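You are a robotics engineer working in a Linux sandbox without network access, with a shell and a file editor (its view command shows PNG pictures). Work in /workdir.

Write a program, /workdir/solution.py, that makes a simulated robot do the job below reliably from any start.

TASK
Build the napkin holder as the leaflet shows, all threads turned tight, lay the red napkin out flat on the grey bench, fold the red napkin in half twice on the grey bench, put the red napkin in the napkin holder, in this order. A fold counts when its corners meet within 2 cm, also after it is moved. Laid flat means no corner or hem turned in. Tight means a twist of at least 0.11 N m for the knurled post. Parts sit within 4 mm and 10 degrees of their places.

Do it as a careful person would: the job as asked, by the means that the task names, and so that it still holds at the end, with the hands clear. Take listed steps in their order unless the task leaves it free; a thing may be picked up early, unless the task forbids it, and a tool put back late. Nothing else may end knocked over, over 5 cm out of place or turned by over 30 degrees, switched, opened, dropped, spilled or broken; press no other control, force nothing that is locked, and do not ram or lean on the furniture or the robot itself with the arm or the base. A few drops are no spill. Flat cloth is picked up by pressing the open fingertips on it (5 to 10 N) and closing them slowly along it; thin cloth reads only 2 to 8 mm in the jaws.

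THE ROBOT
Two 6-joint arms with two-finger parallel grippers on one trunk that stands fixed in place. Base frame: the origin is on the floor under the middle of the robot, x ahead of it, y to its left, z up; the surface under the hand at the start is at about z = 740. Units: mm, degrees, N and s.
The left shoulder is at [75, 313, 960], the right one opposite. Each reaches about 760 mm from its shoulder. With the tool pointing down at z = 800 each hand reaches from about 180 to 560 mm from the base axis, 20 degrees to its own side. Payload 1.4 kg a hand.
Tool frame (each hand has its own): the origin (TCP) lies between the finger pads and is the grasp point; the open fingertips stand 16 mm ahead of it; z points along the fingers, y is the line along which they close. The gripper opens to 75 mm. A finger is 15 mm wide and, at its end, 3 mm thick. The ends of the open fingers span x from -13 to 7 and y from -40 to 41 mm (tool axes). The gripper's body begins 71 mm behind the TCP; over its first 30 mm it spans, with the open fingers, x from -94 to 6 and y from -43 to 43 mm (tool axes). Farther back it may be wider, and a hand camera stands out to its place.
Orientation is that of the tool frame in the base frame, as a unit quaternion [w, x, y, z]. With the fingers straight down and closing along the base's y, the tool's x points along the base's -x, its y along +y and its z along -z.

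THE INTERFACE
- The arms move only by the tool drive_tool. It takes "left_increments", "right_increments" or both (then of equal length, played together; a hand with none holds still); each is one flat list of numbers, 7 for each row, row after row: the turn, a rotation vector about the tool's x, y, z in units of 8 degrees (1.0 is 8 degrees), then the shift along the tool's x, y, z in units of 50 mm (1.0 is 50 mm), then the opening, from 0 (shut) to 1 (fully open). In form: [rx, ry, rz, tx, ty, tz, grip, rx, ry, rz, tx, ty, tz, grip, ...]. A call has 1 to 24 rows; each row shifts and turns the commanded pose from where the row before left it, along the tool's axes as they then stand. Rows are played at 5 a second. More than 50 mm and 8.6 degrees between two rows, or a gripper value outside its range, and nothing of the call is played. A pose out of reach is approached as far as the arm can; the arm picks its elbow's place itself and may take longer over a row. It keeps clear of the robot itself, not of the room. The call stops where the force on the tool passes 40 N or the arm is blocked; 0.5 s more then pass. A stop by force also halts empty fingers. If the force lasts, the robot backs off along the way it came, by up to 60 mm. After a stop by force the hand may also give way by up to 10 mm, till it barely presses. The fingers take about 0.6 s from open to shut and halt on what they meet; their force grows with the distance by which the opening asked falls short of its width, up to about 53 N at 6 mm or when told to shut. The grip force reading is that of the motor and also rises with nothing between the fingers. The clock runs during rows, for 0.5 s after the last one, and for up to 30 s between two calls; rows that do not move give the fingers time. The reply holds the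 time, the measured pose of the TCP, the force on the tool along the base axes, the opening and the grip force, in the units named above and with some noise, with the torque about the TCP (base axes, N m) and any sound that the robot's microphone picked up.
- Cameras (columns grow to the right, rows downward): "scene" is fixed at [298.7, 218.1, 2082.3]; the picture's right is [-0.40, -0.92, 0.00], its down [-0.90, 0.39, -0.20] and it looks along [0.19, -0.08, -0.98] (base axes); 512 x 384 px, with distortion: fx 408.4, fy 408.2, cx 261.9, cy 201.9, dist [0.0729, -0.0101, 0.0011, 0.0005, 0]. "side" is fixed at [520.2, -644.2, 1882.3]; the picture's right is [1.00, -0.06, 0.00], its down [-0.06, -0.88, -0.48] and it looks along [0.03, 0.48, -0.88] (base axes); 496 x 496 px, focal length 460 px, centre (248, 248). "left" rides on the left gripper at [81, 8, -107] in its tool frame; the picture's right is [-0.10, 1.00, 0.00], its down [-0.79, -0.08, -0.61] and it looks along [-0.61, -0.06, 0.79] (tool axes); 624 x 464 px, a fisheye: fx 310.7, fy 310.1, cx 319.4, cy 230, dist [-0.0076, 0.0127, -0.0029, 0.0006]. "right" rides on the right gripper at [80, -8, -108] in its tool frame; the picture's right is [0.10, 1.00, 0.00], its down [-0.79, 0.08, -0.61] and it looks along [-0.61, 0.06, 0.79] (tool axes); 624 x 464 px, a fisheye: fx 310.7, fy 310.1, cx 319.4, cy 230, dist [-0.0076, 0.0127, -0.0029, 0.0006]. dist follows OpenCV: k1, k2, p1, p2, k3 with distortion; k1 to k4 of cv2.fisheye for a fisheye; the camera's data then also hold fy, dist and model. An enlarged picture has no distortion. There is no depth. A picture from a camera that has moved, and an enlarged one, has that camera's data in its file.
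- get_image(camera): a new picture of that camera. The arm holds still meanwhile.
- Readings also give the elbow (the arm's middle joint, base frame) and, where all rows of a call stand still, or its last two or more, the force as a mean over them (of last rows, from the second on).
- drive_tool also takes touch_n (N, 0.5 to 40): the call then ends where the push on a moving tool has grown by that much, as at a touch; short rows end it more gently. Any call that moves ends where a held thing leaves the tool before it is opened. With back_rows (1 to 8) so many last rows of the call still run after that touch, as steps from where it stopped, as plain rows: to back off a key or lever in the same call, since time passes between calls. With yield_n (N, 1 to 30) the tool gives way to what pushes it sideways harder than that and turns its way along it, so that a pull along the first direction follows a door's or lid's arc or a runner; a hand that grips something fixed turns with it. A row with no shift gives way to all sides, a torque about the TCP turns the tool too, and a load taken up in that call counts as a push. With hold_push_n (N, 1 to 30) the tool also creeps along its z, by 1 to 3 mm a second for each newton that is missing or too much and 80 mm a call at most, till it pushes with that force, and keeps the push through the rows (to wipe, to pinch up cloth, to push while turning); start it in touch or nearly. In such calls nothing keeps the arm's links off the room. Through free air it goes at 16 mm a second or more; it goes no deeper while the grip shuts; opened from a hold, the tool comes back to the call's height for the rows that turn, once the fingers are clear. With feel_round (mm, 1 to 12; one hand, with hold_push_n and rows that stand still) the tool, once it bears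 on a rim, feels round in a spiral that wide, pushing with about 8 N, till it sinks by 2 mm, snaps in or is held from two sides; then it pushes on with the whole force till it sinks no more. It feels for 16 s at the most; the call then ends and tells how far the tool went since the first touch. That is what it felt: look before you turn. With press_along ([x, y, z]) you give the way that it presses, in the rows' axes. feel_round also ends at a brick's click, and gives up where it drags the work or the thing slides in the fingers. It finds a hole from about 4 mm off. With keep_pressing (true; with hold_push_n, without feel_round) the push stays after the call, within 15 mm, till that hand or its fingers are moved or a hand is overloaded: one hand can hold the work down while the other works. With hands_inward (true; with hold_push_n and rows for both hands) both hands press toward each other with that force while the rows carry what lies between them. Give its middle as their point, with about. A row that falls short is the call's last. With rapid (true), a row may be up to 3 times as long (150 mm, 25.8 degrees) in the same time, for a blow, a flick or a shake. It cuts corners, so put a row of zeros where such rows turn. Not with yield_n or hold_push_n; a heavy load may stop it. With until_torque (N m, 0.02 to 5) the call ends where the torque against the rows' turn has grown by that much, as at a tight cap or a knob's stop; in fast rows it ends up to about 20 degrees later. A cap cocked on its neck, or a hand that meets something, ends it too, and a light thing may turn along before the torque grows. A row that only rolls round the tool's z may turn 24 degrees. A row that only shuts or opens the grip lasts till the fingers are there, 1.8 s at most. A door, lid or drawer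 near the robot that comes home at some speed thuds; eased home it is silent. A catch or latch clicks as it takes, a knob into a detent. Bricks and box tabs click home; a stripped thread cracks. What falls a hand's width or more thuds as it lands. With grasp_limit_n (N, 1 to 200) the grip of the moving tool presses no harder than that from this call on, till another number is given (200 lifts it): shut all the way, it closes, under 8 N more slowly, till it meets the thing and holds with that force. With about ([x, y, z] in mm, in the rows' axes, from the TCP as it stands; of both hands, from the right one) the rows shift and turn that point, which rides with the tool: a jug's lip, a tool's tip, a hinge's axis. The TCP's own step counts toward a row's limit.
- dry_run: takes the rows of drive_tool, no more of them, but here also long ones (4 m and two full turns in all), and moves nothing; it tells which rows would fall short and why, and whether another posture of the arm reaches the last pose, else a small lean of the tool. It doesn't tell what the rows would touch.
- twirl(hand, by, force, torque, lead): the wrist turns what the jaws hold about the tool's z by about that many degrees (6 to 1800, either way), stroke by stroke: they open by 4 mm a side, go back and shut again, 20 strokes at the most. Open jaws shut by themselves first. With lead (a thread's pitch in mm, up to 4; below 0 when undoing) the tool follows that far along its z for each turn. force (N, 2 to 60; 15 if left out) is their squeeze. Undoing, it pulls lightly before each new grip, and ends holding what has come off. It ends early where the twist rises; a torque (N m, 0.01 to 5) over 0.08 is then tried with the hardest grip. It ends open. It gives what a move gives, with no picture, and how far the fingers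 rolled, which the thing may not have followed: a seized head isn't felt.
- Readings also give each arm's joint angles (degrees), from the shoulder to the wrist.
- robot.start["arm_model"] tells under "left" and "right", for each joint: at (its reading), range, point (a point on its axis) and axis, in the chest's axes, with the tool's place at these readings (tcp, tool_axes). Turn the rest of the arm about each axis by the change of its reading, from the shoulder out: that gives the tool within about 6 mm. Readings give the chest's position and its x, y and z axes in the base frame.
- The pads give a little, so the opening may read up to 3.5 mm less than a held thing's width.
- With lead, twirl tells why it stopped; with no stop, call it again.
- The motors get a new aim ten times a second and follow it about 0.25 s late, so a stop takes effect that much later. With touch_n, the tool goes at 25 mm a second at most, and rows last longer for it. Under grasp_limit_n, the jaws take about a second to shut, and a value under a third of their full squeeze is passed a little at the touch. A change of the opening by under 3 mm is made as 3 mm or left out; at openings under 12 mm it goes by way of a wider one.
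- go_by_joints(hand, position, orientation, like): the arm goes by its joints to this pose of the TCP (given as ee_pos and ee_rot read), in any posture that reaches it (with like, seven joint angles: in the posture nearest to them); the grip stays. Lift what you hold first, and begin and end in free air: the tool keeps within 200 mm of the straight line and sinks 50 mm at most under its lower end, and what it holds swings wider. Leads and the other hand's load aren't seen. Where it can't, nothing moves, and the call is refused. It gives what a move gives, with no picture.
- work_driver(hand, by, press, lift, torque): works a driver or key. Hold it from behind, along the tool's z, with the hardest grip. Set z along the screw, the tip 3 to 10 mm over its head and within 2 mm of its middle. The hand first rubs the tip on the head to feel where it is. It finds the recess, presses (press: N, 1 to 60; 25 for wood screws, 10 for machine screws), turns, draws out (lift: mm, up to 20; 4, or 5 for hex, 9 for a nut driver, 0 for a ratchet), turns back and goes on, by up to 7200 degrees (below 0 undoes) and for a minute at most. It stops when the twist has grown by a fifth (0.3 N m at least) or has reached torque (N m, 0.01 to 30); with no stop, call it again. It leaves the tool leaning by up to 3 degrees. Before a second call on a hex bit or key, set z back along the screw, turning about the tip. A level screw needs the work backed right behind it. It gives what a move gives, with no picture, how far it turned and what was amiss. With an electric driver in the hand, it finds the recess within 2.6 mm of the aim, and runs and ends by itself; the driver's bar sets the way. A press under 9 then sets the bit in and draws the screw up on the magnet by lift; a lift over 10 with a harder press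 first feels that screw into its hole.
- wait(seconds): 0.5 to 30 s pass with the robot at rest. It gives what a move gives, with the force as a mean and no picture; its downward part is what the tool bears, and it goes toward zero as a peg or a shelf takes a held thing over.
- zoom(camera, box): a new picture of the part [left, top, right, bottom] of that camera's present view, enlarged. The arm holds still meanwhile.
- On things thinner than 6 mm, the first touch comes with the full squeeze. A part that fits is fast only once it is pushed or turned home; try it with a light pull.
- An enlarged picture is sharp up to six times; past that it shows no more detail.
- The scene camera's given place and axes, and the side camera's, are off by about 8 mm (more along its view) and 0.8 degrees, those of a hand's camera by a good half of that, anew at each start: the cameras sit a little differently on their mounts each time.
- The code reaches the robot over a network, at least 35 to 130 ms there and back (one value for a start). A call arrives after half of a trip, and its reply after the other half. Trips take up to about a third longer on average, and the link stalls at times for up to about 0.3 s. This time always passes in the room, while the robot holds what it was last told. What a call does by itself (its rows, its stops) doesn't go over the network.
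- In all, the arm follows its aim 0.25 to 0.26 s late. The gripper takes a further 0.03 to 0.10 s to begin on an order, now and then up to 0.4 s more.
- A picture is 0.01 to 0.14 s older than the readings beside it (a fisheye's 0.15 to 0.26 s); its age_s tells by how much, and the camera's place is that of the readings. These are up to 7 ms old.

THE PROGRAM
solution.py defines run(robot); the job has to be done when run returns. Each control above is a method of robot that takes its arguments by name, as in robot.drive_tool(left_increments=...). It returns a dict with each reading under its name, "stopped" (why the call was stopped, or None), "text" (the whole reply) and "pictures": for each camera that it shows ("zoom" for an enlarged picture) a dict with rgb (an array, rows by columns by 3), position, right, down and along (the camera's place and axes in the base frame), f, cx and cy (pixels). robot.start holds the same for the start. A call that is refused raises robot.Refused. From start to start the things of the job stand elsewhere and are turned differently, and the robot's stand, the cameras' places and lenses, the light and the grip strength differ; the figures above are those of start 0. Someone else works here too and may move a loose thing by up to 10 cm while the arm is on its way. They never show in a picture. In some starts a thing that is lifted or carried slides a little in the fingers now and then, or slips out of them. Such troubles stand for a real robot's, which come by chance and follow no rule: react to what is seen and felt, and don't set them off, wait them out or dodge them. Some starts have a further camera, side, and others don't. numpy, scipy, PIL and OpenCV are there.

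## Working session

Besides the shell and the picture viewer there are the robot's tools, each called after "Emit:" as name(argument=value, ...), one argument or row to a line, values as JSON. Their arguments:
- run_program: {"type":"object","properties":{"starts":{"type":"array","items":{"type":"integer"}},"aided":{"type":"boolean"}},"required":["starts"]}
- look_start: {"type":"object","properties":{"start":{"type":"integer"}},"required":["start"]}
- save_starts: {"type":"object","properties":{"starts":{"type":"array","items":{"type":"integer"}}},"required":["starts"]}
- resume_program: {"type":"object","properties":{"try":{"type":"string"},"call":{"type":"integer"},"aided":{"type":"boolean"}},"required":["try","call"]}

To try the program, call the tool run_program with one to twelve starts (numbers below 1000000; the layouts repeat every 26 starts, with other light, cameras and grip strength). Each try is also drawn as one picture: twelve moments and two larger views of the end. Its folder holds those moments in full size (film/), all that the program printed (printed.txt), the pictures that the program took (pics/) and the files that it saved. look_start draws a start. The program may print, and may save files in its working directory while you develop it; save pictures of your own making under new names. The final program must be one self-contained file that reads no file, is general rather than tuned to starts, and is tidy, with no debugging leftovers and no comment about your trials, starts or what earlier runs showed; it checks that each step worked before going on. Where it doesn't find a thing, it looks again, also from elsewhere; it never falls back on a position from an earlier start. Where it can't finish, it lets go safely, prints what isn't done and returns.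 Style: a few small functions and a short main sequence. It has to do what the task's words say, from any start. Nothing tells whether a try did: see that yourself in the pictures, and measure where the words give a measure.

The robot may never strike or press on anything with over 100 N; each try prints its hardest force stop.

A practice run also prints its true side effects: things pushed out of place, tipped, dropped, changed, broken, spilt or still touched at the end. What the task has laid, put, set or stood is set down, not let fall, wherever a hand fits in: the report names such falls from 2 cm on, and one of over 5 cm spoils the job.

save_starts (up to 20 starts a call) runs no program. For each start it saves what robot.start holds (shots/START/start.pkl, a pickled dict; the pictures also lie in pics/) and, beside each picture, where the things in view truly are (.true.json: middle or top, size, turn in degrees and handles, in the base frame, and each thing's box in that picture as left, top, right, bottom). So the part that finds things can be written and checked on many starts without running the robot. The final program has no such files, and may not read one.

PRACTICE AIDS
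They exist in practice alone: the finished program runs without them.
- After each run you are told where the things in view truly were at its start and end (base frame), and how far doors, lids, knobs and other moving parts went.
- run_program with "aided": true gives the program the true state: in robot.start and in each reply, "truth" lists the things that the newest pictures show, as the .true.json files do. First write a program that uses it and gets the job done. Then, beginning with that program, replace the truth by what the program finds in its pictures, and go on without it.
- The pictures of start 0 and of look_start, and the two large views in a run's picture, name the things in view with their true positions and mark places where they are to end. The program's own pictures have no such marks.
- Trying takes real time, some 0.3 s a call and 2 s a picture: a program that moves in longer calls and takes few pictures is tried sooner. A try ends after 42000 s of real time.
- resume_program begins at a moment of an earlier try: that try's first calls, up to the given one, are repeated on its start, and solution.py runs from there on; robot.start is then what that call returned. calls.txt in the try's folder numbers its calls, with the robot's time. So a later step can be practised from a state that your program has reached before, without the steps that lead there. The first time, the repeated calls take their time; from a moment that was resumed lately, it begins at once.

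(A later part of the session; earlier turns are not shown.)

View /workdir/a.png

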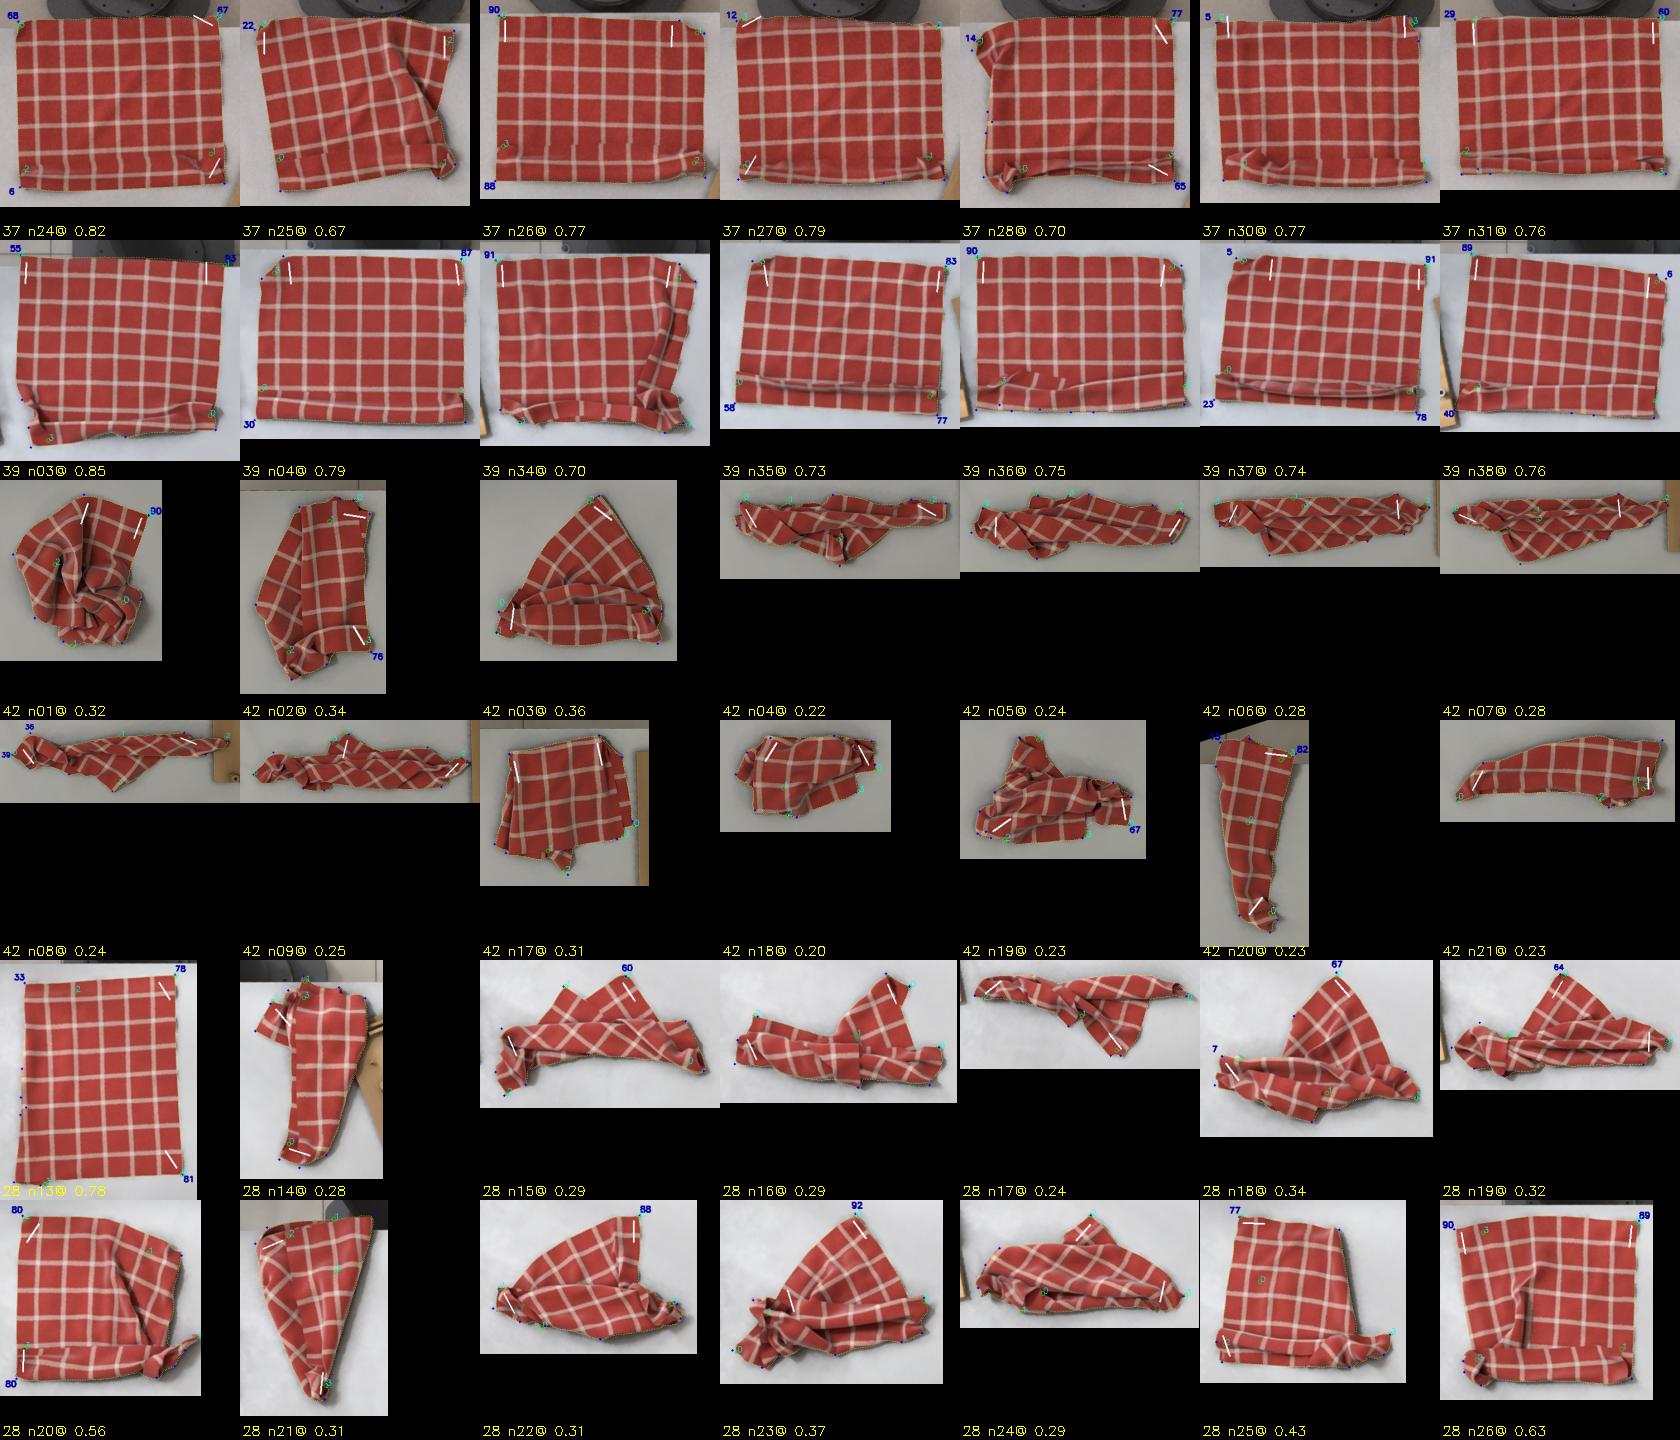

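```bash
cd /workdir && grep -n "stopped\]" runs/141_start*/log.txt | grep -oE "start[0-9]+/log.txt:[0-9]+:.*at [0-9]+ N" | sed -E 's/stopped in row//; s/the force on the tool passed its limit//' | awk '{n=$(NF-1); if (n>50) print}' | cut -c1-120; n=$(grep -n "at 132 N" runs/141_start32/log.txt | cut -d: -f1); sed -n "$((n-22)),$((n+6))p" runs/141_start32/log.txt | cut -c1-190; echo; cut -c1-170 runs/141_start27/log.txt | grep -v "^   t[0-9]" | head -70
```

```text
start32/log.txt:442:   [1297 stopped]  4 (right hand):  at 132 N
start33/log.txt:381:   [1067 stopped]  4 (left hand):  at 82 N
STORY s
ST from 343 499 x  -2  255    1 -241 y-245   15  245  -39 z -1  -1  -1  -1 0 [403. -13. 742.] [403. -13. 742.]
[checkpoint lay the napkin out flat: call 1229]
ST laid 348 495 x  -4  256    5 -237 y-243   11  253  -35 z -1  -1   0  -1
[checkpoint n04: call 1233]
n04 open 0.85 share 0.85 size [349. 378.]: sim 1404 real 1786 call 1233
STORY 4:85
STORY s
ST from 348 495 x-230   -2  262   -0 y  37 -246  -20  249 z -1  -1   0  -1 3 [388. -11. 742.] [388. -11. 742.]
[checkpoint lay the napkin out flat: call 1240]
ST laid 368 520 x-239   -4  266    3 y  35 -257   -7  263 z -1  -1   1  -1
[checkpoint n05: call 1244]
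n05 open 0.94 share 0.94 size [369. 383.]: sim 1429 real 1812 call 1244
STORY 5:94
   hold [ 203. -197.] [ 573. -208.] 0.59 0.88 326 88 True inf
   hold [ 203. -197.] [ 573. -208.] 0.59 0.88 326 88 False 49.53121133909509
   hold [ 573. -208.] [ 224. -198.] 0.88 0.41 296 88 False 46.999425555808195
STORY r
ST from 368 520 x-352   22   25 -352 y-156 -186  182  177 z -1  -1   1  -1 50 [ 390. -174.  742.] [569. -10. 810.]
   pinched 1.5 [('left', 0.0), ('right', 2.2)]
   pinched 3.0 [('left', 0.0)]
   pinched 0.0 [('left', 2.0)]
   [1297 stopped] stopped in row 4 (right hand): the force on the tool passed its limit at 132 N (the readings are from after the stop); the commanded pose is now the m
   down [2.0, 1.8]
[checkpoint lay the napkin out flat: call 1300]
ST laid 230 450 x 215    8   46  257 y-238 -156  179   87 z 13   8   1  -1
[checkpoint n06: call 1306]
n06 open 0.74 share 0.75 size [317. 387.]: sim 1514 real 1989 call 1306
STORY 6:74

[checkpoint surveyed: call 58]
surveyed: sim 100 real 109 call 58
STORY [a post is nowhere to be seen]
Trying again: a post is nowhere to be seen.
[checkpoint find both posts: call 131]
STORY [a post is nowhere to be seen]
Trying again: a post is nowhere to be seen.
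[checkpoint find both posts: call 208]
STORY drag
   drag [131.  81.  32.] [ 491.6 -267.7  740. ] 150.53733441130757 [ 424.4 -330.6  740. ] 166.0526648947252
   dragged True [ 415.6 -332.   740. ] 166.1143301612777
   sighted [ 413.4 -314.8  740. ] 172.9463195088851
   pick left 4.802316824307275 1899 29.6
       err [ 0.6  5.  -3.6] tilt 83/84
   pick left 2.9414419686276165 1899 29.6
STORY [the left hand missed a post]
Trying again: the left hand missed a post.
[checkpoint fit a post: call 290]
   pick left 4.968576107816653 1899 29.6
       err [ 0.6  2.5 -4.1] tilt 82/83
   pick left 4.796110900809431 1899 29.6
[checkpoint fit a post: call 313]
   meeting 23.787749560383972 7
       err [-1.1  0.1  0.4] tilt 33/33
[checkpoint fit a post: call 328]
   seen [ 0.7  0.4 26.6  0.5  0.3  0.6] E [-0.7 -0.1  0.5] tilt 1/0
   seen [-0.6 -2.2 14.9 -0.2  0.2 -0.1] E [-0.2  0.2  0.8] tilt 0/1
   push post 0 [-1.3  0.6  3.8  0.4  0.1  0.2] [ 1.5 -0.9  4.6] 5.4 err [-0.5 -5.1  0.9] tilt 0/0
   stroke 165.0 -0.13 0.01 [-0.  -1.7 -0.9]
   stroke 337.5120954395938 0.09 0.06 [-1.  -1.5 -1.3]
   stroke 510.0163568527963 0.09 0.01 [-0.1 -0.9 -1.1]
   stroke 682.4391086125586 0.07 0.06 [-1.5 -0.7 -3.7]
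   stroke 854.9291525033079 -0.49 0.05 [ 0.2 -0.4 -0.8]
   stroke 1027.8230675163215 -0.59 0.02 [-1.6 -0.2 -0.8]
   [409 stopped] stopped in row 7 (right hand): the torque grew by the amount asked; the commanded pose is now the measured one
   stroke 1088.2555516289822 2.89 0.42 [ 2.3 -0.  -1.8]
   pick left 7.576009317884675 758 29.6
       err [-0.3  8.5  0.9] tilt 83/84
   pick left 7.5334864449797845 758 29.6
[checkpoint fit a post: call 433]
   meeting 25.204354937413633 2
       err [-3.1  0.6  2.2] tilt 51/50
[checkpoint fit a post: call 450]
   seen [ 1.9  0.5 28.5 -0.5  0.  -0.2] E [-1.1  0.4  1.4] tilt 0/1
   seen [ 1.2  0.4 14.9 -0.3  0.1  0.2] E [ 0.4  0.5 -0.2] tilt 0/0
   push post 0 [ 1.9 -3.1 10.9 -0.4 -0.3 -0.1] [0.2 0.1 7.4] 13.5 err [ 0.3 -4.6 -0.7] tilt 1/1
   seen [ 0.4 -0.7 15.8 -0.2 -0.1  0.7] E [-0.4  0.8 -0.3] tilt 0/0
   push post 1 [ 0.9  0.9  3.1  0.1 -0.1  0.2] [ 1.8 -1.4  5.4] 5.0 err [-0.7 -4.5 -0.6] tilt 0/0
   stroke 180.0 0.58 0.08 [1.  0.9 0.4]
   stroke 352.1165347039712 0.47 0.02 [-0.   0.5 -0.4]
   stroke 524.0936356076876 0.5 0.05 [ 0.6  0.5 -0.4]
   stroke 696.1339527605012 0.31 0.09 [ 0.1  0.3 -0.7]
   stroke 868.4174654202823 -0.16 0.06 [0.3 0.4 0.3]
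   stroke 1040.543524307822 -0.0 0.06 [-0.9 -0.1  0.8]
   [538 stopped] stopped in row 6 (right hand): the torque grew by the amount asked; the commanded pose is now the measured one
   stroke 1092.6718022059572 2.28 0.13 [-0.   1.4  0.1]
   pick left 7.532088886568587 164 20
       err [ 0.2  4.4 -1.7] tilt 3/0
   pick left 5.5449957723939 164 20
[checkpoint fit a rail: call 564]
   meeting 16.09520196705725 57
       err [ 0.1  0.2 -0.5] tilt 23/24
STORY [the left hand is blocked]
Trying again: the left hand is blocked.
[checkpoint fit a rail: call 584]
STORY [the left hand is blocked]
Trying again: the left hand is blocked.
[checkpoint fit a rail: call 587]
STORY [the left hand is blocked]
Trying again: the left hand is blocked.
```

```bash
cd /workdir && sed -n 1,330p src/f_assemble.py
```

```text
# ---------------------------------------------------------------- taking parts and passing them on

LOOK_BACK = 70.0
RUN_IN = (0.0, 12.0, 30.0, LOOK_BACK)
MEETING_PLACES = box((340, 410), (-50, 30, 110), (870, 920))
ALL_ATTITUDES = attitudes(range(0, 106, 15))
SCREW_SQUEEZE, TIGHT = 36.0, 0.19  # N, and N m


def backed(tools, by):
    return tools @ shift(z=-by)


def seat_margins(room, part, grips):
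    """For each turn of a part and each of some grips, the margin of reach and room at its seat."""
    hand, kind = room.rig.right, part.kind
    tools = (room.holder @ part.seat @ kind.turns)[:, None] @ grips
    slack = np.minimum(hand.slack(tools), hand.slack(moved(tools, 45 * Z)))
    gaps = room.clearance(hand, tools, kind.widths[0] + 12, [part], other=False, load=False)
    return np.minimum(slack, 3 * gaps.reshape(slack.shape))


def seating_grips(room, part):
    """The numbers of the grips with which the right hand can seat a part, and how good each is."""
    grips = part.kind.grips[:part.kind.last]
    margins = seat_margins(room, part, grips).max(0)
    numbers = np.flatnonzero(margins > min(4, margins.max() - 6))
    askew = 40 * (1 + grips[:, 2, 2]) + 25 * np.abs(grips[:, 2, 1] - 0.13) + np.abs(grips[:, 1, 3]) / 5
    return numbers, (np.minimum(margins, 8) - askew)[numbers]


def gaps_beside(kind, grasp, width, numbers):
    """For some grips, the least gap to a hand that holds the part, while the one comes in and the other goes."""
    grips, taken = grasp @ kind.grips[numbers], kind.widths[0]
    moments = [(backed(grips, b), taken + 12, width) for b in RUN_IN] + [(grips, taken, width)]
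    moments += [(shift(z=b) @ grips, taken, width + 10) for b in (0, 15, 40)]
    return np.min([ball_gap(place_balls(tools, hand_balls(theirs)), hand_balls(mine)) for tools, theirs, mine in moments], 0)


def plan_meeting(room, giver, part, grasp, width, numbers, merits):
    """The best (score, giver's pose, taker's grip) for passing a part on."""
    taker, kind = room.rig.other(giver), part.kind
    gaps = gaps_beside(kind, grasp, width, numbers)
    wide = gaps > np.clip(gaps.max() - 2, -2, 4)
    numbers, merits = numbers[wide], (merits + np.minimum(gaps, 9) + 0.6 * np.minimum(gaps, 18) - 12)[wide]
    best = (-np.inf, None, None)
    tools = (np.array([pose(p) for p in MEETING_PLACES])[:, None] @ ALL_ATTITUDES).reshape(-1, 4, 4) @ pose(-carry(grasp, kind.middle))
    own = np.minimum(giver.slack(tools), giver.slack(backed(tools, 50)))
    tools, own = tools[own > 7][::2], own[own > 7][::2]
    theirs = (tools @ grasp)[:, None] @ kind.grips[numbers]
    slack = np.minimum(own[:, None], np.minimum(taker.slack(theirs), taker.slack(backed(theirs, LOOK_BACK))))
    downward = -(theirs @ taker.mount)[..., 2, 2]
    scores = np.where(slack > 4, np.minimum(slack, 14) + merits + 8 * downward + room.whims(slack.shape), -np.inf)
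    for i, k in zip(*np.unravel_index(np.argsort(-scores, None)[:400:5], scores.shape)):
        if scores[i, k] <= best[0]:
            break
        mine, look = arm_balls(giver, tools[i], width), backed(theirs[i, k], LOOK_BACK)
        big = mine[mine[:, 3] > 15]
        gap = min(ball_gap(balls[balls[:, 3] > 15], big) for balls in (arm_balls(taker, t, JAW_SPAN) for t in (theirs[i, k], look)))
        gap = min(gap, ball_gap(place_balls(backed(look, 50), hand_balls(JAW_SPAN)), big) - 20)
        gap = min(gap, room.clearance(giver, [tools[i], backed(tools[i], 50)], other=False, load=False).min() - 10,
                  room.clearance(taker, [theirs[i, k], look], JAW_SPAN, [part], other=False).min() - 10)
        middle = carry(tools[i] @ grasp, kind.middle)
        behind = middle + np.outer(np.arange(30, 330, 25), unit(middle - at(look @ taker.mount)))
        backdrop = min(ball_gap(np.c_[behind, np.zeros(len(behind))], big), *(block.distance(behind).min() for block in TRUNK))
        score = scores[i, k] + min(gap - 12, 0) + 0.3 * min(backdrop - 30, 0)
        if gap > 2 and score > best[0]:
            best = (score, tools[i], numbers[k])
    return best


def pick_margins(room, hand, part, without=()):
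    """For each of a part's grips, the margin of reach and room where the part lies, and the opening to come with."""
    kind = part.kind
    tools = part.pose @ kind.grips
    slack = np.minimum(hand.slack(tools) - 2, np.minimum(hand.slack(backed(tools, LOOK_BACK)), hand.slack(moved(tools, 50 * Z))))
    margins, openings = np.full(len(tools), -np.inf), kind.widths + 14
    for width, spare in itertools.product(set(kind.widths), (14, 8)):
        some = np.flatnonzero((kind.widths == width) & (slack > 1) & (tools[:, 2, 2] < -0.3))
        moments = [(0, 0), (0, width)] + [(b, width + (spare if b < LOOK_BACK else 30)) for b in RUN_IN]
        gaps = np.min([room.clearance(hand, backed(tools[some], b), opening, [part, *without], other=False) - 0.1 * b for b, opening in moments], 0)
        margin = np.minimum(np.minimum(0.7 * slack[some], 2 * gaps + 4), 6) - (14 - spare) / 3 - 2 * (kind.depths[some] > 11)
        openings[some] = np.where(margin > margins[some], width + spare, openings[some])
        margins[some] = np.maximum(margin, margins[some])
    return margins, openings


def choose_pick(room, hand, part, wanted):
    """The best (score, grip, opening) for picking a part up, so that it can go on to one of the wanted grips of the right hand."""
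    kind, (numbers, merits) = part.kind, wanted
    margins, openings = pick_margins(room, hand, part)
    scores = np.where(margins > -2 - 2 * room.mishaps, margins - 2 * (part.pose @ kind.grips)[:, 2, 2] + room.whims(len(margins)) / 3, -np.inf)
    if norm(at(hand.aim) - part.middle) < 150:
        scores -= np.array([apart(hand.aim, t) for t in backed(part.pose @ kind.grips, LOOK_BACK)]) @ (1 / 40, 1 / 12)
    best, tried = (-np.inf, None, None), 0
    for n in np.argsort(-scores):
        if scores[n] <= best[0] or tried == 12:
            break
        score = scores[n] - 9 * (hand is room.rig.left or n not in numbers)
        if hand is room.rig.left and gaps_beside(kind, inv(kind.grips[n]), kind.widths[n], numbers).max() > 6:
            tried += 1
            score += np.clip(plan_meeting(room, hand, part, inv(kind.grips[n]), kind.widths[n], numbers, merits)[0] / 4 + 2, 0, 9)
        if score > best[0]:
            best = (score, n, openings[n])
    return best


def run_in(hand, tool, opening):
    """Go the last of the way to a grip along the fingers."""
    hand.go(backed(tool, 28), opening=opening)
    hand.settle(backed(tool, 28), 1.5, 3)
    hand.go(hand.aim @ shift(z=26), 9)
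    hand.settle(tool, 0.8, 4)


def close_on(room, hand, part, number, opening):
    tool, width = part.pose @ part.kind.grips[number], part.kind.widths[number]
    run_in(hand, tool, opening)
    if apart(hand.pose, tool)[0] > 7 or not width - 5 < hand.jaws(0) < width + 3:
        hand.jaws(opening)
        hand.go(backed(tool, LOOK_BACK))
        raise Mishap(f"the {hand.name} hand missed a {part.kind.name}")
    grasp, part.on_board = inv(hand.pose) @ part.pose, False
    hand.part, hand.grip, hand.grasp = part, number, shift(y=-carry(grasp, at(part.kind.grips[number]))[1]) @ grasp


def lift_out(room, hand, part, in_stands):
    """Lift a gripped part, and return the way. One that lies under something is drawn out sideways; one in stands is rocked so as not to jam."""
    ways = [[70 * Z]]
    if abs(part.pose[2, 2]) < 0.6:
        ways += [[5 * Z, 5 * Z + far * turn(Z, a)[:3, 0], 70 * Z + far * turn(Z, a)[:3, 0]] for far in (15, 35, 60) for a in range(0, 360, 30)]

    def path(way):
        stops = [hand.aim] + [moved(hand.aim, by) for by in way]
        return [p for a, b in zip(stops, stops[1:]) for p in hand.line(b, 9, a)]

    def merit(way):
        poses = np.array(path(way))
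        gaps = room.clearance(hand, moved(poses, 3 * Z), hand.width, other=False)
        return np.minimum(gaps - 2.5, 0).sum() + np.minimum(hand.slack(poses), 0).sum() - 0.1 * len(poses)

    poses = [hand.aim] + path(max(ways, key=merit))
    rocking = [moved(hand.aim, 1.8 * i * Z) @ turn(Y, 2.5 * np.sin(i * np.pi / 2)) for i in range(1, 17)]
    hand.follow(rocking + poses[4:] if in_stands else poses[1:])
    return poses


def swung(rail, view):
    """The pose of a held rail, which may have swung round its bar and slid along it between the fingers."""
    light = np.log(cv2.GaussianBlur(view.rgb.astype(np.float32), (0, 0), 1).mean(-1) + 20)
    backdrop, hand = cv2.morphologyEx(light, cv2.MORPH_CLOSE, disc(17)), np.zeros(light.shape, np.uint8)
    for solid in gripper(view.width):
        cv2.fillConvexPoly(hand, cv2.convexHull(np.int32(view.project(carry(view.tool, solid.points)))), 1)
    thin = (np.clip(2 * (backdrop - light), 0, 1) - 0.5) * np.clip(2 * (backdrop - np.median(light[hand > 0])) - 0.7, 0, 1) * (hand == 0)
    wire = np.concatenate([np.linspace(a, b, int(norm(b - a)), endpoint=False) for a, b in zip(WIRE, WIRE[1:])])

    def changed(swing, slide):
        return rail.pose @ shift(0, slide, 56) @ turn(Y, swing) @ shift(z=-56)

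    def merit(change):
        cells = view.project(carry(changed(*change), wire))
        cells = cells[view.inside(cells)]
        column, row = cells[np.unique(cells // 7 @ (1, 1000), return_index=True)[1]].round().astype(int).T
        return thin[row, column].sum() - min(abs(change[0]) / 7, 2.5) - abs(change[1]) / 16

    return changed(*max(itertools.product(range(-135, 136, 3), range(-30, 31, 2)), key=merit))


def check_grasp(room, hand):
    """See how the part sits in the fingers; tells whether that is about as it was taken."""
    part = hand.part
    if hand.width < 1:
        hand.part = None
        raise Mishap(f"a {part.kind.name} slipped out of the {hand.name} hand")
    view, best = hand.picture(), 0.0
    if part.kind is RAIL:
        part.pose = swung(part, view)
        hand.grasp = inv(hand.pose) @ part.pose
    for mm in (2, 7):
        share, found = match(room, part, enlarge(room, view, part, 2 * mm + 3), (mm, 0.5, mm), (3, 2.5 * mm, 3), hand.pose)
        best = max(best, share)
        if share > 0.62:
            part.pose, hand.grasp = found, inv(hand.pose) @ found
            break
    return best > 0.38


def grounded(room, part, view):
    """A part's pose, slid along the line of sight to the height at which it must lie or stand."""
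    resting = room.board @ part.stand if part.on_board else bedded(room, part.kind, part.pose)
    ray = part.middle - at(view.pose)
    return moved(part.pose, ray * np.clip(carry(resting, part.kind.middle)[2] - part.middle[2], -3, 3) / min(ray[2], -0.6 * norm(ray)))


def look_closely(room, part, view):
    """The pose of a part that a hand is about to take; None if it lies elsewhere nearby, where it is then noted."""
    share, board = sight_board(room, view) if part.on_board else (0, None)
    last = part.pose
    for part.pose, mm in ([(board @ part.stand, 6)] if share > 0.7 else []) + [(last, 6), (last, 14)]:
        if measure(room, part, view, (mm, mm, mm / 2), 8):
            return grounded(room, part, view)
    require(not part.on_board and spot(room, part, view, view), f"a {part.kind.name} is not where it was")


def take(room, hand, part, number, opening):
    """Grip a part and lift it; see that it comes up, and that the parts board does not."""
    in_stands = part.on_board and part.kind is RAIL
    close_on(room, hand, part, number, opening)
    way = lift_out(room, hand, part, in_stands)
    if not check_grasp(room, hand) or (in_stands and sight_board(room, hand.picture())[0] < 0.66):
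        hand.follow(way[::-1])
        release(room, hand)
        raise Mishap(f"a {part.kind.name} does not come up as it should")


def pick_up(room, part):
    """Take a loose part with the hand that can best."""
    wanted, seen = seating_grips(room, part), None
    for _ in range(4):
        if seen is None:
            hand = max(room.rig.hands, key=lambda h: choose_pick(room, h, part, wanted)[0] + 1.5 * room.whims(None))
            park(room, room.rig.other(hand))
        score, number, opening = choose_pick(room, hand, part, wanted)
        print("   pick", hand.name, score, number, opening)
        require(number is not None, f"no hand can get at a {part.kind.name}")
        look = backed(part.pose @ part.kind.grips[number], LOOK_BACK)
        if seen is not None and np.all(np.array(apart(look, hand.pose)) < (25, 17)):
            part.pose = seen
            return take(room, hand, part, number, opening)
        travel(room, hand, look, opening + 16)
        seen = look_closely(room, part, hand.picture())
        if not part.on_board and part.pose[2, 2] < 0.9:
            part.pose = bedded(room, part.kind, part.pose)
    raise Mishap(f"a {part.kind.name} does not lie still")


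def first_to_take(room, part):
    """The part itself, or a rail that stands so close over it that the fingers do not get at it."""
    def margin(*without):
        return max(pick_margins(room, hand, part, without)[0].max() for hand in room.rig.hands)

    rails = [p for p in room.parts if p.kind is RAIL and p.on_board and part.kind is POST]
    if rails and (now := margin()) < min(room.mishaps, 4) - 1:
        return max([(now + 3, part)] + [(margin(rail), rail) for rail in rails], key=lambda option: option[0])[1]
    return part


def release(room, hand, spare=10.0):
    hand.part = None
    hand.jaws(hand.width + spare, grasp_limit_n=200)
    hand.go(backed(hand.aim, 45))


def put_down(room, hand):
    """Lay the held part on an open spot of the bench, toward the left hand's side, and see how it has come to lie."""
    part = hand.part
    balls = np.r_[hand_balls(hand.width + 10), place_balls(hand.grasp, part.balls)]
    tools = ATTITUDES.copy()
    tools[:, :2, 3] = -(tools @ hand.grasp @ pose(part.kind.middle))[:, :2, 3]
    tools[:, 2, 3] = BENCH_Z + 3 - (place_balls(tools, balls) @ [0, 0, 1, -1]).min(1)
    heights = (tools @ hand.grasp @ pose(part.kind.middle))[:, 2, 3]
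    spots = box(range(240, 561, 40), range(-440, 481, 40), (0,))
    tools = np.concatenate([moved(tools[heights < heights.min() + 6], spot) for spot in spots[within(spots, room.bench, BENCH_SIZE / 2 - 70)]])
    tools = tools[np.minimum(hand.slack(tools), hand.slack(backed(tools, 45))) > 4]
    points = place_balls(tools @ hand.grasp, part.balls[::3])[..., :3]
    free = np.min([block.distance(points) for block in TRUNK + room.obstacles([part])[len(room.fixtures()):]], (0, 2))
    for tool in tools[np.argsort(norm(tools[:, :2, 3] - (380, 200)) / 12 - np.minimum(free, 55) + room.whims(len(tools)))[:600]]:
        if room.clearance(hand, moved(tool, 12 * Z), hand.width + 10, other=False)[0] > 12:
            park(room, room.rig.other(hand))
            travel(room, hand, moved(tool, 30 * Z))
            hand.settle(tool, 1.5)
            release(room, hand)
            return search(room, part)
    raise Mishap(f"there is no room to put a {part.kind.name} down")


def pass_on(room, part):
    """Give a part from the left hand to the right, in a grip that can seat it."""
    giver, taker = room.rig.hands
    score, tool, number = plan_meeting(room, giver, part, giver.grasp, giver.width, *seating_grips(room, part))
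    print("   meeting", score, number)
    if tool is None:
        return put_down(room, giver)
    park(room, taker)
    travel(room, giver, tool)
    require(check_grasp(room, giver), f"a {part.kind.name} has shifted in the left hand")
    opening = part.kind.widths[number] + 12
    travel(room, taker, backed(part.pose @ part.kind.grips[number], LOOK_BACK), opening + 20)
    giver.part = None
    try:
        if giver.width < 1 or not measure(room, part, taker.picture(), 6, 1.5):
            raise Mishap(f"the right hand does not see the {part.kind.name}")
        close_on(room, taker, part, number, opening)
        if giver.jaws(giver.width + 10) < giver.opening - 4:
            giver.jaws(0)
            release(room, taker)
            raise Mishap("the fingers of the two hands are in each other's way")
    except Mishap:
        giver.part = part
        raise
    giver.go(backed(giver.aim, 50))
    park(room, giver)


# ---------------------------------------------------------------- seating the parts

def sight_holder(room, view, hiding=(), reaches=NEAR_SEARCH):
    """The holder's pose as a hand's camera sees it, and that sight."""
    camera, holder = [view.tool, view.hand.mount], Unknown(room.holder, (reaches[0] / 3,) * 2 + (2,), (0.5, 0.5, reaches[0] / 10))
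    hiding = own_hand(view, camera) + [([holder, p.seat], p.kind.solids) for p in room.parts if p.fast] + list(hiding)
    sight = Sight(view, camera, [holder], HOLDER, hiding)
    share = fit([sight], [holder], reaches)
    trace(sight, f"holder {share:.2f}")
    if share < 0.55:
        raise Mishap("the holder is not where it was")
    place_holder(room, holder.value)
    return holder, sight


def watch(room, part, seat):
    """Bring the left hand's camera to see a seat from the side, which the right hand's sees from above."""
    left, right = room.rig.hands
    point = carry(seat, (0, 0, 30))
    tools = lookouts(room, left, point, (330, 400, 480, 580, 700), 815)
    gazes, ranges = gaze_of(left, tools, point), norm((tools @ left.mount)[:, :3, 3] - point)
    sideways = 1 if part.kind is POST else np.minimum(np.abs(gazes @ seat[:3, 0]), 0.75)
    merits = sideways - np.abs(gazes[:, 2] + 0.4) - ranges / 600 - np.abs(left.joints(tools) - left.joints(left.aim)).sum(1) / 3000
    for tool in tools[np.argsort(-merits)[:60:15]]:
```

```bash
cd /workdir && sed -n 330,660p src/f_assemble.py
```

```text
    for tool in tools[np.argsort(-merits)[:60:15]]:
        with contextlib.suppress(Mishap):
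            return travel(room, left, tool, JAW_SPAN)


def sight_seat(room, part):
    """Correct the pose of a part that is held at its seat; returns the seat's pose as seen with it."""
    (left, hand), kind = room.rig.hands, part.kind
    view, side = hand.picture(), left.picture()
    part.pose = swung(part, view) if kind is RAIL else part.pose
    middle = pose(part.middle, hand.pose)
    place, lookout = Unknown(middle, (3, 0.5, 3), (3, 3, 3)), Unknown(side.tool, 8, 1.5)
    body = [place, inv(middle) @ part.pose]
    holder, above = sight_holder(room, view, [(body, kind.solids)])
    beside = Sight(side, [lookout, left.mount], [holder], HOLDER, above.screens + own_hand(side, [lookout]))
    sights, own = [], []
    for whole in [above] + [beside] * (fit([beside], [lookout], NEAR_SEARCH) > 0.55):
        near = room.rig.zoom(whole.view, np.r_[outskirts(part, 6), carry(room.holder @ part.seat, box((-20, 20), (-20, 20), (0,)))], 104)
        sights += [whole, Sight(near, whole.camera, [holder], HOLDER[:2] + (RIMS if kind is RAIL else HOLDER[2:] + STUDS), whole.screens)]
        own.append(Sight(near, whole.camera, body, kind.solids, own_hand(view, above.camera) + own_hand(whole.view, whole.camera) + [([holder], HOLDER[1:])]))
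    fit(sights + own, [holder, place, lookout], (30, 20, 14, 10, 7, 5, 3, 2))
    trace(sights[1::2] + own, f"seat {np.round([s.matched() / max(20, s.expected) for s in sights + own], 2)}")
    if sum(s.matched() for s in own) > 0.5 * max(20, sum(s.expected for s in own)):
        hand.grasp = inv(hand.pose) @ resolve(body)
    part.pose = hand.pose @ hand.grasp
    seat = min(holder.value @ part.seat @ kind.turns, key=lambda seat: apart(seat, part.pose)[1])
    print("   seen", untwist(inv(seat) @ part.pose), truth_at(room, part, seat))
    return seat


def held_well(hand):
    """Whether the part sits in the fingers about as one of the grips for seating it has it."""
    kind = hand.part.kind
    return hand.grip < kind.last and np.all(np.array(apart(inv(hand.grasp), kind.grips[hand.grip])) < (16, 18))


def over_seat(room, part):
    """Bring the held part close over its seat; returns the seat's pose as the hand sees it."""
    hand, kind = room.rig.right, part.kind
    tools = room.holder @ part.seat @ kind.turns @ inv(hand.grasp)
    slack = seat_margins(room, part, inv(hand.grasp)[None])[:, 0]
    if kind is POST:
        first = strokes(hand, room.holder @ part.seat)[1]
        liking = -np.array([apart(tool, first)[1] for tool in tools]) / 10
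    else:
        liking = unit(at(room.holder) - at(room.holder @ part.seat)) @ -tools[:, :3, 0].T
    seat = room.holder @ part.seat @ kind.turns[np.argmax(np.minimum(slack, 6) + liking)]
    aloft = np.array([moved(seat @ inv(hand.grasp), height * Z) for height in (64, 55, 46)])
    travel(room, hand, aloft[np.argmax(np.minimum(hand.slack(aloft), 1))])
    require(check_grasp(room, hand), f"a {kind.name} has shifted in the right hand")
    watch(room, part, seat)
    for height in (kind.mouth + 18, kind.mouth + 6):
        seat = hover(room, part, seat, height)
    return seat


def hover(room, part, seat, height):
    """Hold a part at a height over its seat, and look at both."""
    hand = room.rig.right
    require(hand.width > 1 and held_well(hand), f"a {part.kind.name} has shifted in the right hand")
    hand.go(moved(seat @ inv(hand.grasp), height * Z), 15)
    hand.settle(moved(seat @ inv(hand.grasp), height * Z))
    return sight_seat(room, part)


def probes(kind):
    """Changes to a seat's pose at which to try a part, in turn."""
    ring = [pose(radius * turn(Z, a)[:3, 0]) for radius in (1.8, 3.5) for a in range(0, 360, 60)]
    turned = [shift(y=end) @ turn(Z, angle) @ shift(y=-end) for angle in (1, -1) for end in (SOCKET_Y, -SOCKET_Y)]
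    along = [shift(y=y) for y in (3, -3, 6, -6)]
    return [np.eye(4)] * 2 + {POST: ring, RAIL: turned + along[:2] + ring[:6], PLATE: along + ring[:6]}[kind]


def push_in(room, part, seat, depth):
    """Lower the held part into its seat, trying round about till its foot gets down to `depth`; returns the aim that holds it there."""
    hand, kind = room.rig.right, part.kind
    tries, heights = probes(kind), {}
    for fresh in range(len(tries)):
        limit = np.clip(max(heights.values(), default=0) - 6, depth, depth + 3 * (kind is not RAIL))
        number = min(heights, key=heights.get) if depth <= min(heights.values(), default=limit) < limit else fresh
        above = moved(seat @ tries[number] @ inv(hand.grasp), (kind.mouth + 2.5) * Z)
        hand.go(above)
        hand.settle(above, 0.5)
        down = moved(hand.aim, -(kind.mouth + 1) * Z)
        hand.follow(hand.line(down, 4) + [hand.pushing(down, -3 * Z, at(hand.grasp))] * 2)
        heights[number] = part.pose[2, 3] - seat[2, 3] + FLEX * max(0, hand.force[2])
        print("   push", kind.name, number, untwist(inv(seat) @ part.pose), hand.force, round(heights[number], 1), truth_of(room, part))
        centred = moved(down, (at(seat @ tries[number]) - at(part.pose)) * [0.7, 0.7, 0])
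        if "snap" in room.rig.heard or (heights[number] < limit and (kind is POST or stands_in(room, part))):
            return centred
        hand.go(moved(down, (kind.mouth + 7) * Z))
        if kind is RAIL or heights[number] < limit or fresh % 3 == 0:
            seat = hover(room, part, seat, kind.mouth + 6)
    hand.go(moved(above, 40 * Z))
    raise Mishap(f"a {kind.name} does not go into its seat")


def stands_in(room, part):
    """Whether the foot of the held part is seen in its seat, and not beside it."""
    seat = sight_seat(room, part)
    ends = box((0,), np.array((-0.5, 0.5)) * np.ptp(part.kind.points[:, 1]), (0,))
    off = carry(inv(seat) @ part.pose, ends) - ends
    print("   stands", off.ravel())
    return norm(off[:, :2]).max() < 6


def strokes(hand, seat):
    """The longest run of poses in which the hand can roll round the head of a post on its seat."""
    rolls = np.array([seat @ shift(z=54) @ DOWN @ turn(Z, a) for a in np.arange(0, 720, 7.5)])
    good = (hand.slack(rolls) > 2) & (np.abs(hand.joints(rolls)[:, 5]) < 100)
    runs = [list(run) for ok, run in itertools.groupby(range(len(rolls)), good.__getitem__) if ok]
    return rolls[max(runs, key=len, default=[])[:24]]


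def screw_on(room, part, seat):
    """Turn a post down its stud till the jaws slip round its head; their squeeze limits the torque."""
    hand, head = room.rig.right, part.kind.widths[0]
    down = push_in(room, part, seat, 7.5)
    stroke = strokes(hand, seat)
    hand.go(down)
    park(room, room.rig.left)
    hand.part, turned, tight = None, 0, False
    while not tight and turned < 2400:
        now = np.argmin([apart(hand.aim, t)[1] for t in stroke])
        if turned == 0 and now < len(stroke) - 4 and apart(hand.aim, stroke[now])[1] < 10:
            hand.follow(stroke[now:])
            turned, now = 7.5 * (len(stroke) - now), len(stroke) - 1
        hand.jaws(head + 11)
        hand.follow([*stroke[now::-3], stroke[0]], rapid=True) if apart(hand.aim, stroke[now])[1] < 10 else travel(room, hand, stroke[0])
        hand.settle(stroke[0], 1.0, 3)
        if hand.jaws(0, grasp_limit_n=SCREW_SQUEEZE if turned < 1200 else 200) < head - 5:
            raise Mishap("a post came off its stud")
        hand.follow([stroke[1], stroke[2], stroke[2]])
        lag = hand.joints(hand.aim)[5] - hand.joints(hand.pose)[5]
        tight = (room.rig.reply["right_moment"][2] + JOINT_STIFFNESS[5] * (lag - 0.5)) / 2 > TIGHT
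        print("   stroke", turned, round(lag, 2), room.rig.reply["right_moment"][2], untwist(inv(stroke[2]) @ hand.pose)[:3])
        hand.follow([stroke[3]] * 2) if tight else hand.follow(stroke[3:], until_torque=0.2)
        turned += apart(stroke[0], hand.pose)[1]
    release(room, hand)
    if not tight:
        raise Failed("a post does not get tight")
    return True


def click_in(room, part, seat):
    """Press a rail down, rocking it a little, till it snaps in."""
    hand = room.rig.right
    down = push_in(room, part, seat, 6.0)
    for force in range(8, 61, 6):
        slid = at(part.pose) - at(seat) + FLEX * hand.force[2] * Z
        if "snap" in room.rig.heard or hand.force[2] > 32 or slid[2] < -8 or norm(slid[:2]) > 12:
            break
        rocking = [moved(down, 2.5 * turn(Z, a)[:3, 0]) for a in (0, 90, 180, 270)] + [down] * 2
        hand.follow([hand.pushing(p, -force * Z, at(hand.grasp)) for p in rocking])
        print("   press", force, untwist(inv(seat) @ part.pose), hand.force, room.rig.heard)
    if "snap" not in room.rig.heard:
        hand.follow(hand.line(down, 20) + hand.line(moved(down, 50 * Z), 10, down))
        raise Mishap("a rail does not snap in")
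    hand.go(moved(down, -2 * Z), 20)
    release(room, hand)
    return True


def slot_in(room, part, seat):
    """Stand the name plate in its slot; tells whether it is seen to sit right once the fingers are open."""
    hand, middle = room.rig.right, part.kind.middle
    hand.go(push_in(room, part, seat, 6.0))
    hand.jaws(hand.width + 10)
    off = inv(sight_seat(room, part)) @ part.pose
    release(room, hand, 0)
    return norm(carry(off, middle) - middle) < 4 and abs(off[2, 1]) < np.sin(np.radians(5))


# ---------------------------------------------------------------- building the holder

LANE = 435.0


def workable(room, holder, spare):
    """Whether the right hand reaches all the empty seats of the holder at this pose, with some mm to spare."""
    hand = room.rig.right
    holder = moved(holder, spare * unit((at(holder) - shoulder(hand.side)) * [1, 1, 0]))
    for part in room.parts:
        if part.kind is POST and not part.fast:
            if len(strokes(hand, holder @ part.seat)) < 8:
                return False
        elif not part.fast:
            tools = ((holder @ part.seat @ part.kind.turns)[:, None] @ part.kind.grips[:part.kind.last]).reshape(-1, 4, 4)
            good = (np.minimum(hand.slack(tools), hand.slack(moved(tools, 45 * Z))) > 3) & (tools[:, 2, 2] < -0.7)
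            if not np.any(good & (trunk_gap(hand, tools, hand_balls(16)) > 5)):
                return False
    return True


def lane(room, holder):
    """The width of bench that is left for the napkin between the holder and the board."""
    return carry(inv(room.bench) @ room.board, BOARD[0].points)[:, 1].min() - carry(inv(room.bench) @ holder, HOLDER[0].points)[:, 1].max()


def roomy(room, holder):
    """From 0 to 3, how well a pose of the holder suits the building, and leaves room for the napkin."""
    return workable(room, holder, 22) * (1 + np.digitize(lane(room, holder), (LANE - 20, LANE + 20)))


def dragged(holder, socket, by):
    """Where the holder ends when one of its sockets is dragged a little way."""
    point, lever = carry(holder, socket), holder[:3, :3] @ socket
    swing = np.degrees(np.cross(lever, by)[2] / (lever[:2] @ lever[:2] + 170 ** 2))
    return pose(point + by) @ turn(Z, swing) @ pose(-point) @ holder


def stands_free(room, holder):
    """Whether the holder at this pose is on the bench, and has come too near to nothing."""
    rims = [carry(place, box(*[np.linspace(-HOLDER_HALF, HOLDER_HALF, 7)] * 2, (8,))) for place in (holder, room.holder)]
    things = [(block, -10) for block in room.heap] + [(block, 5) for block in [*room.clutter, Block(room.board, (*BOARD_HALF, 99))]]
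    return within(rims[0], room.bench, BENCH_SIZE / 2 + 25).all() and all(
        block.distance(rims[0]).min() > min(least, block.distance(rims[1]).min()) for block, least in things)


def socket_grips(room, socket):
    """The free grips on a socket, in the holder's frame and the best first. A rail has to stand between the fingers."""
    hand, tools = room.rig.right, room.holder @ pose(socket) @ attitudes((0, 15, 30)) @ shift(z=-16)
    tools = tools[np.minimum(hand.slack(tools), hand.slack(backed(tools, LOOK_BACK))) > 4]
    grips = inv(room.holder) @ (tools[room.clearance(hand, tools, 32, other=False) > 1] if len(tools) else tools)
    if any(part.fast and part.kind is RAIL for part in room.parts):
        grips = grips[np.abs(grips[:, 0, 1]) > 0.99]
    return grips[np.argsort(10 * grips[:, 2, 2] - grips[:, :3, 0] @ unit(socket))]


def plan_drag(room, rating):
    """The shortest of the drags that bring the holder to a best rated pose: a socket grip, and the holder's poses on the way."""
    hand, best = room.rig.right, (0, None, None)
    drags = [(socket, grips, turn(Z, way)[:3, 0], [room.holder]) for socket in box((-SOCKET_X, SOCKET_X), (-SOCKET_Y, SOCKET_Y), (HOLDER_TOP + 4,))
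             for grips in [socket_grips(room, socket)] if len(grips) for way in range(0, 360, 20)]
    for socket, grips, way, path in sorted(drags, key=lambda drag: drag[2][0]) * 22:
        holder = dragged(path[-1], socket, 15 * way)
        if best[0] < 3 and stands_free(room, holder):
            path.append(holder)
            tools = np.array(path)[:, None] @ grips
            good = np.minimum(hand.slack(tools[::-3]).min(0), hand.slack(backed(tools[-1], 75))) > 4
            if good.any():
                best = max(best, (rating(room, holder), grips[good.argmax()], np.array(path)), key=lambda drag: drag[0])
    require(best[0], "the holder cannot be brought within reach")
    return best[1:]


def drag_holder(room, rating=roomy):
    """Pull the holder along by one of its sockets; returns whether the hand got a hold of that."""
    hand = room.rig.right
    grip, path = plan_drag(room, rating)
    print("   drag", at(grip), at(path[0]), heading(path[0, :3, 0]), at(path[-1]), heading(path[-1, :3, 0]))
    travel(room, hand, backed(room.holder @ grip, LOOK_BACK), 50)
    run_in(hand, sight_holder(room, hand.picture())[0].value @ grip, 32)
    held = 11 < hand.jaws(0) < 20
    if held:
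        for goal in [*path[1:], path[-1]] @ inv(path[0]) @ hand.pose:
            hand.go(hand.corrected(goal, 0.9, 70), 12)
        place_holder(room, hand.pose @ inv(grip))
        hand.go(hand.pose)
    release(room, hand, 16)
    hand.go(backed(hand.aim, 30), opening=50)
    print("   dragged", held, at(room.holder), heading(room.holder[:3, 0]))
    sight_holder(room, hand.picture(), reaches=WIDE_SEARCH)
    print("   sighted", at(room.holder), heading(room.holder[:3, 0]))
    return held


def fit_step(room, part):
    """Take the next step with a part, from whichever hand has it."""
    left, right = room.rig.hands
    if not workable(room, room.holder, -4 if right.part or left.part else 4):
        if right.part:
            put_down(room, right)
        drag_holder(room)
    elif not left.part and not right.part:
        pick_up(room, first_to_take(room, part))
    elif part not in (left.part, right.part):
        put_down(room, left if left.part else right)
    elif left.part:
        pass_on(room, part)
    elif not held_well(right):
        put_down(room, right)
    else:
        room.rig.heard = ""
        part.fast = {POST: screw_on, RAIL: click_in, PLATE: slot_in}[part.kind](room, part, over_seat(room, part))
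        place_holder(room, room.holder)
    return part.fast


def find_again(room, part):
    """Look anew at the bench and at the part; a held one that gives trouble is laid down, to be taken afresh."""
    relocate(room)
    for hand in room.rig.hands:
        if hand.part and check_grasp(room, hand) and room.mishaps % 3:
            return
        if hand.part:
            return put_down(room, hand)
    search(room, part)


def persist(room, what, step, recover, most=10):
    """Take steps till one has a result, and return that; after a mishap, recover first."""
    room.mishaps, amiss = 0, False
    for _ in range(3 * most):
        try:
            if amiss:
                recover()
            amiss = False
            result = step()
            if result:
                return result
        except Mishap as mishap:
            print(f"Trying again: {mishap}.")
            room.mishaps, amiss = room.mishaps + 1, True
        if room.mishaps > most:
            break
        checkpoint(room, what)
    raise Failed(f"I could not {what}")


def build_holder(room):
    """Fit the parts in the leaflet's order."""
    list_parts(room)
    for part in room.parts[:2]:
        persist(room, "find both posts", lambda: search(room, part) or True, lambda: relocate(room), 3)
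    if lane(room, room.holder) < LANE:
        persist(room, "make room", lambda: drag_holder(room), lambda: relocate(room))
    for part in room.parts:
        persist(room, f"fit a {part.kind.name}", lambda: fit_step(room, part), lambda: find_again(room, part))
```

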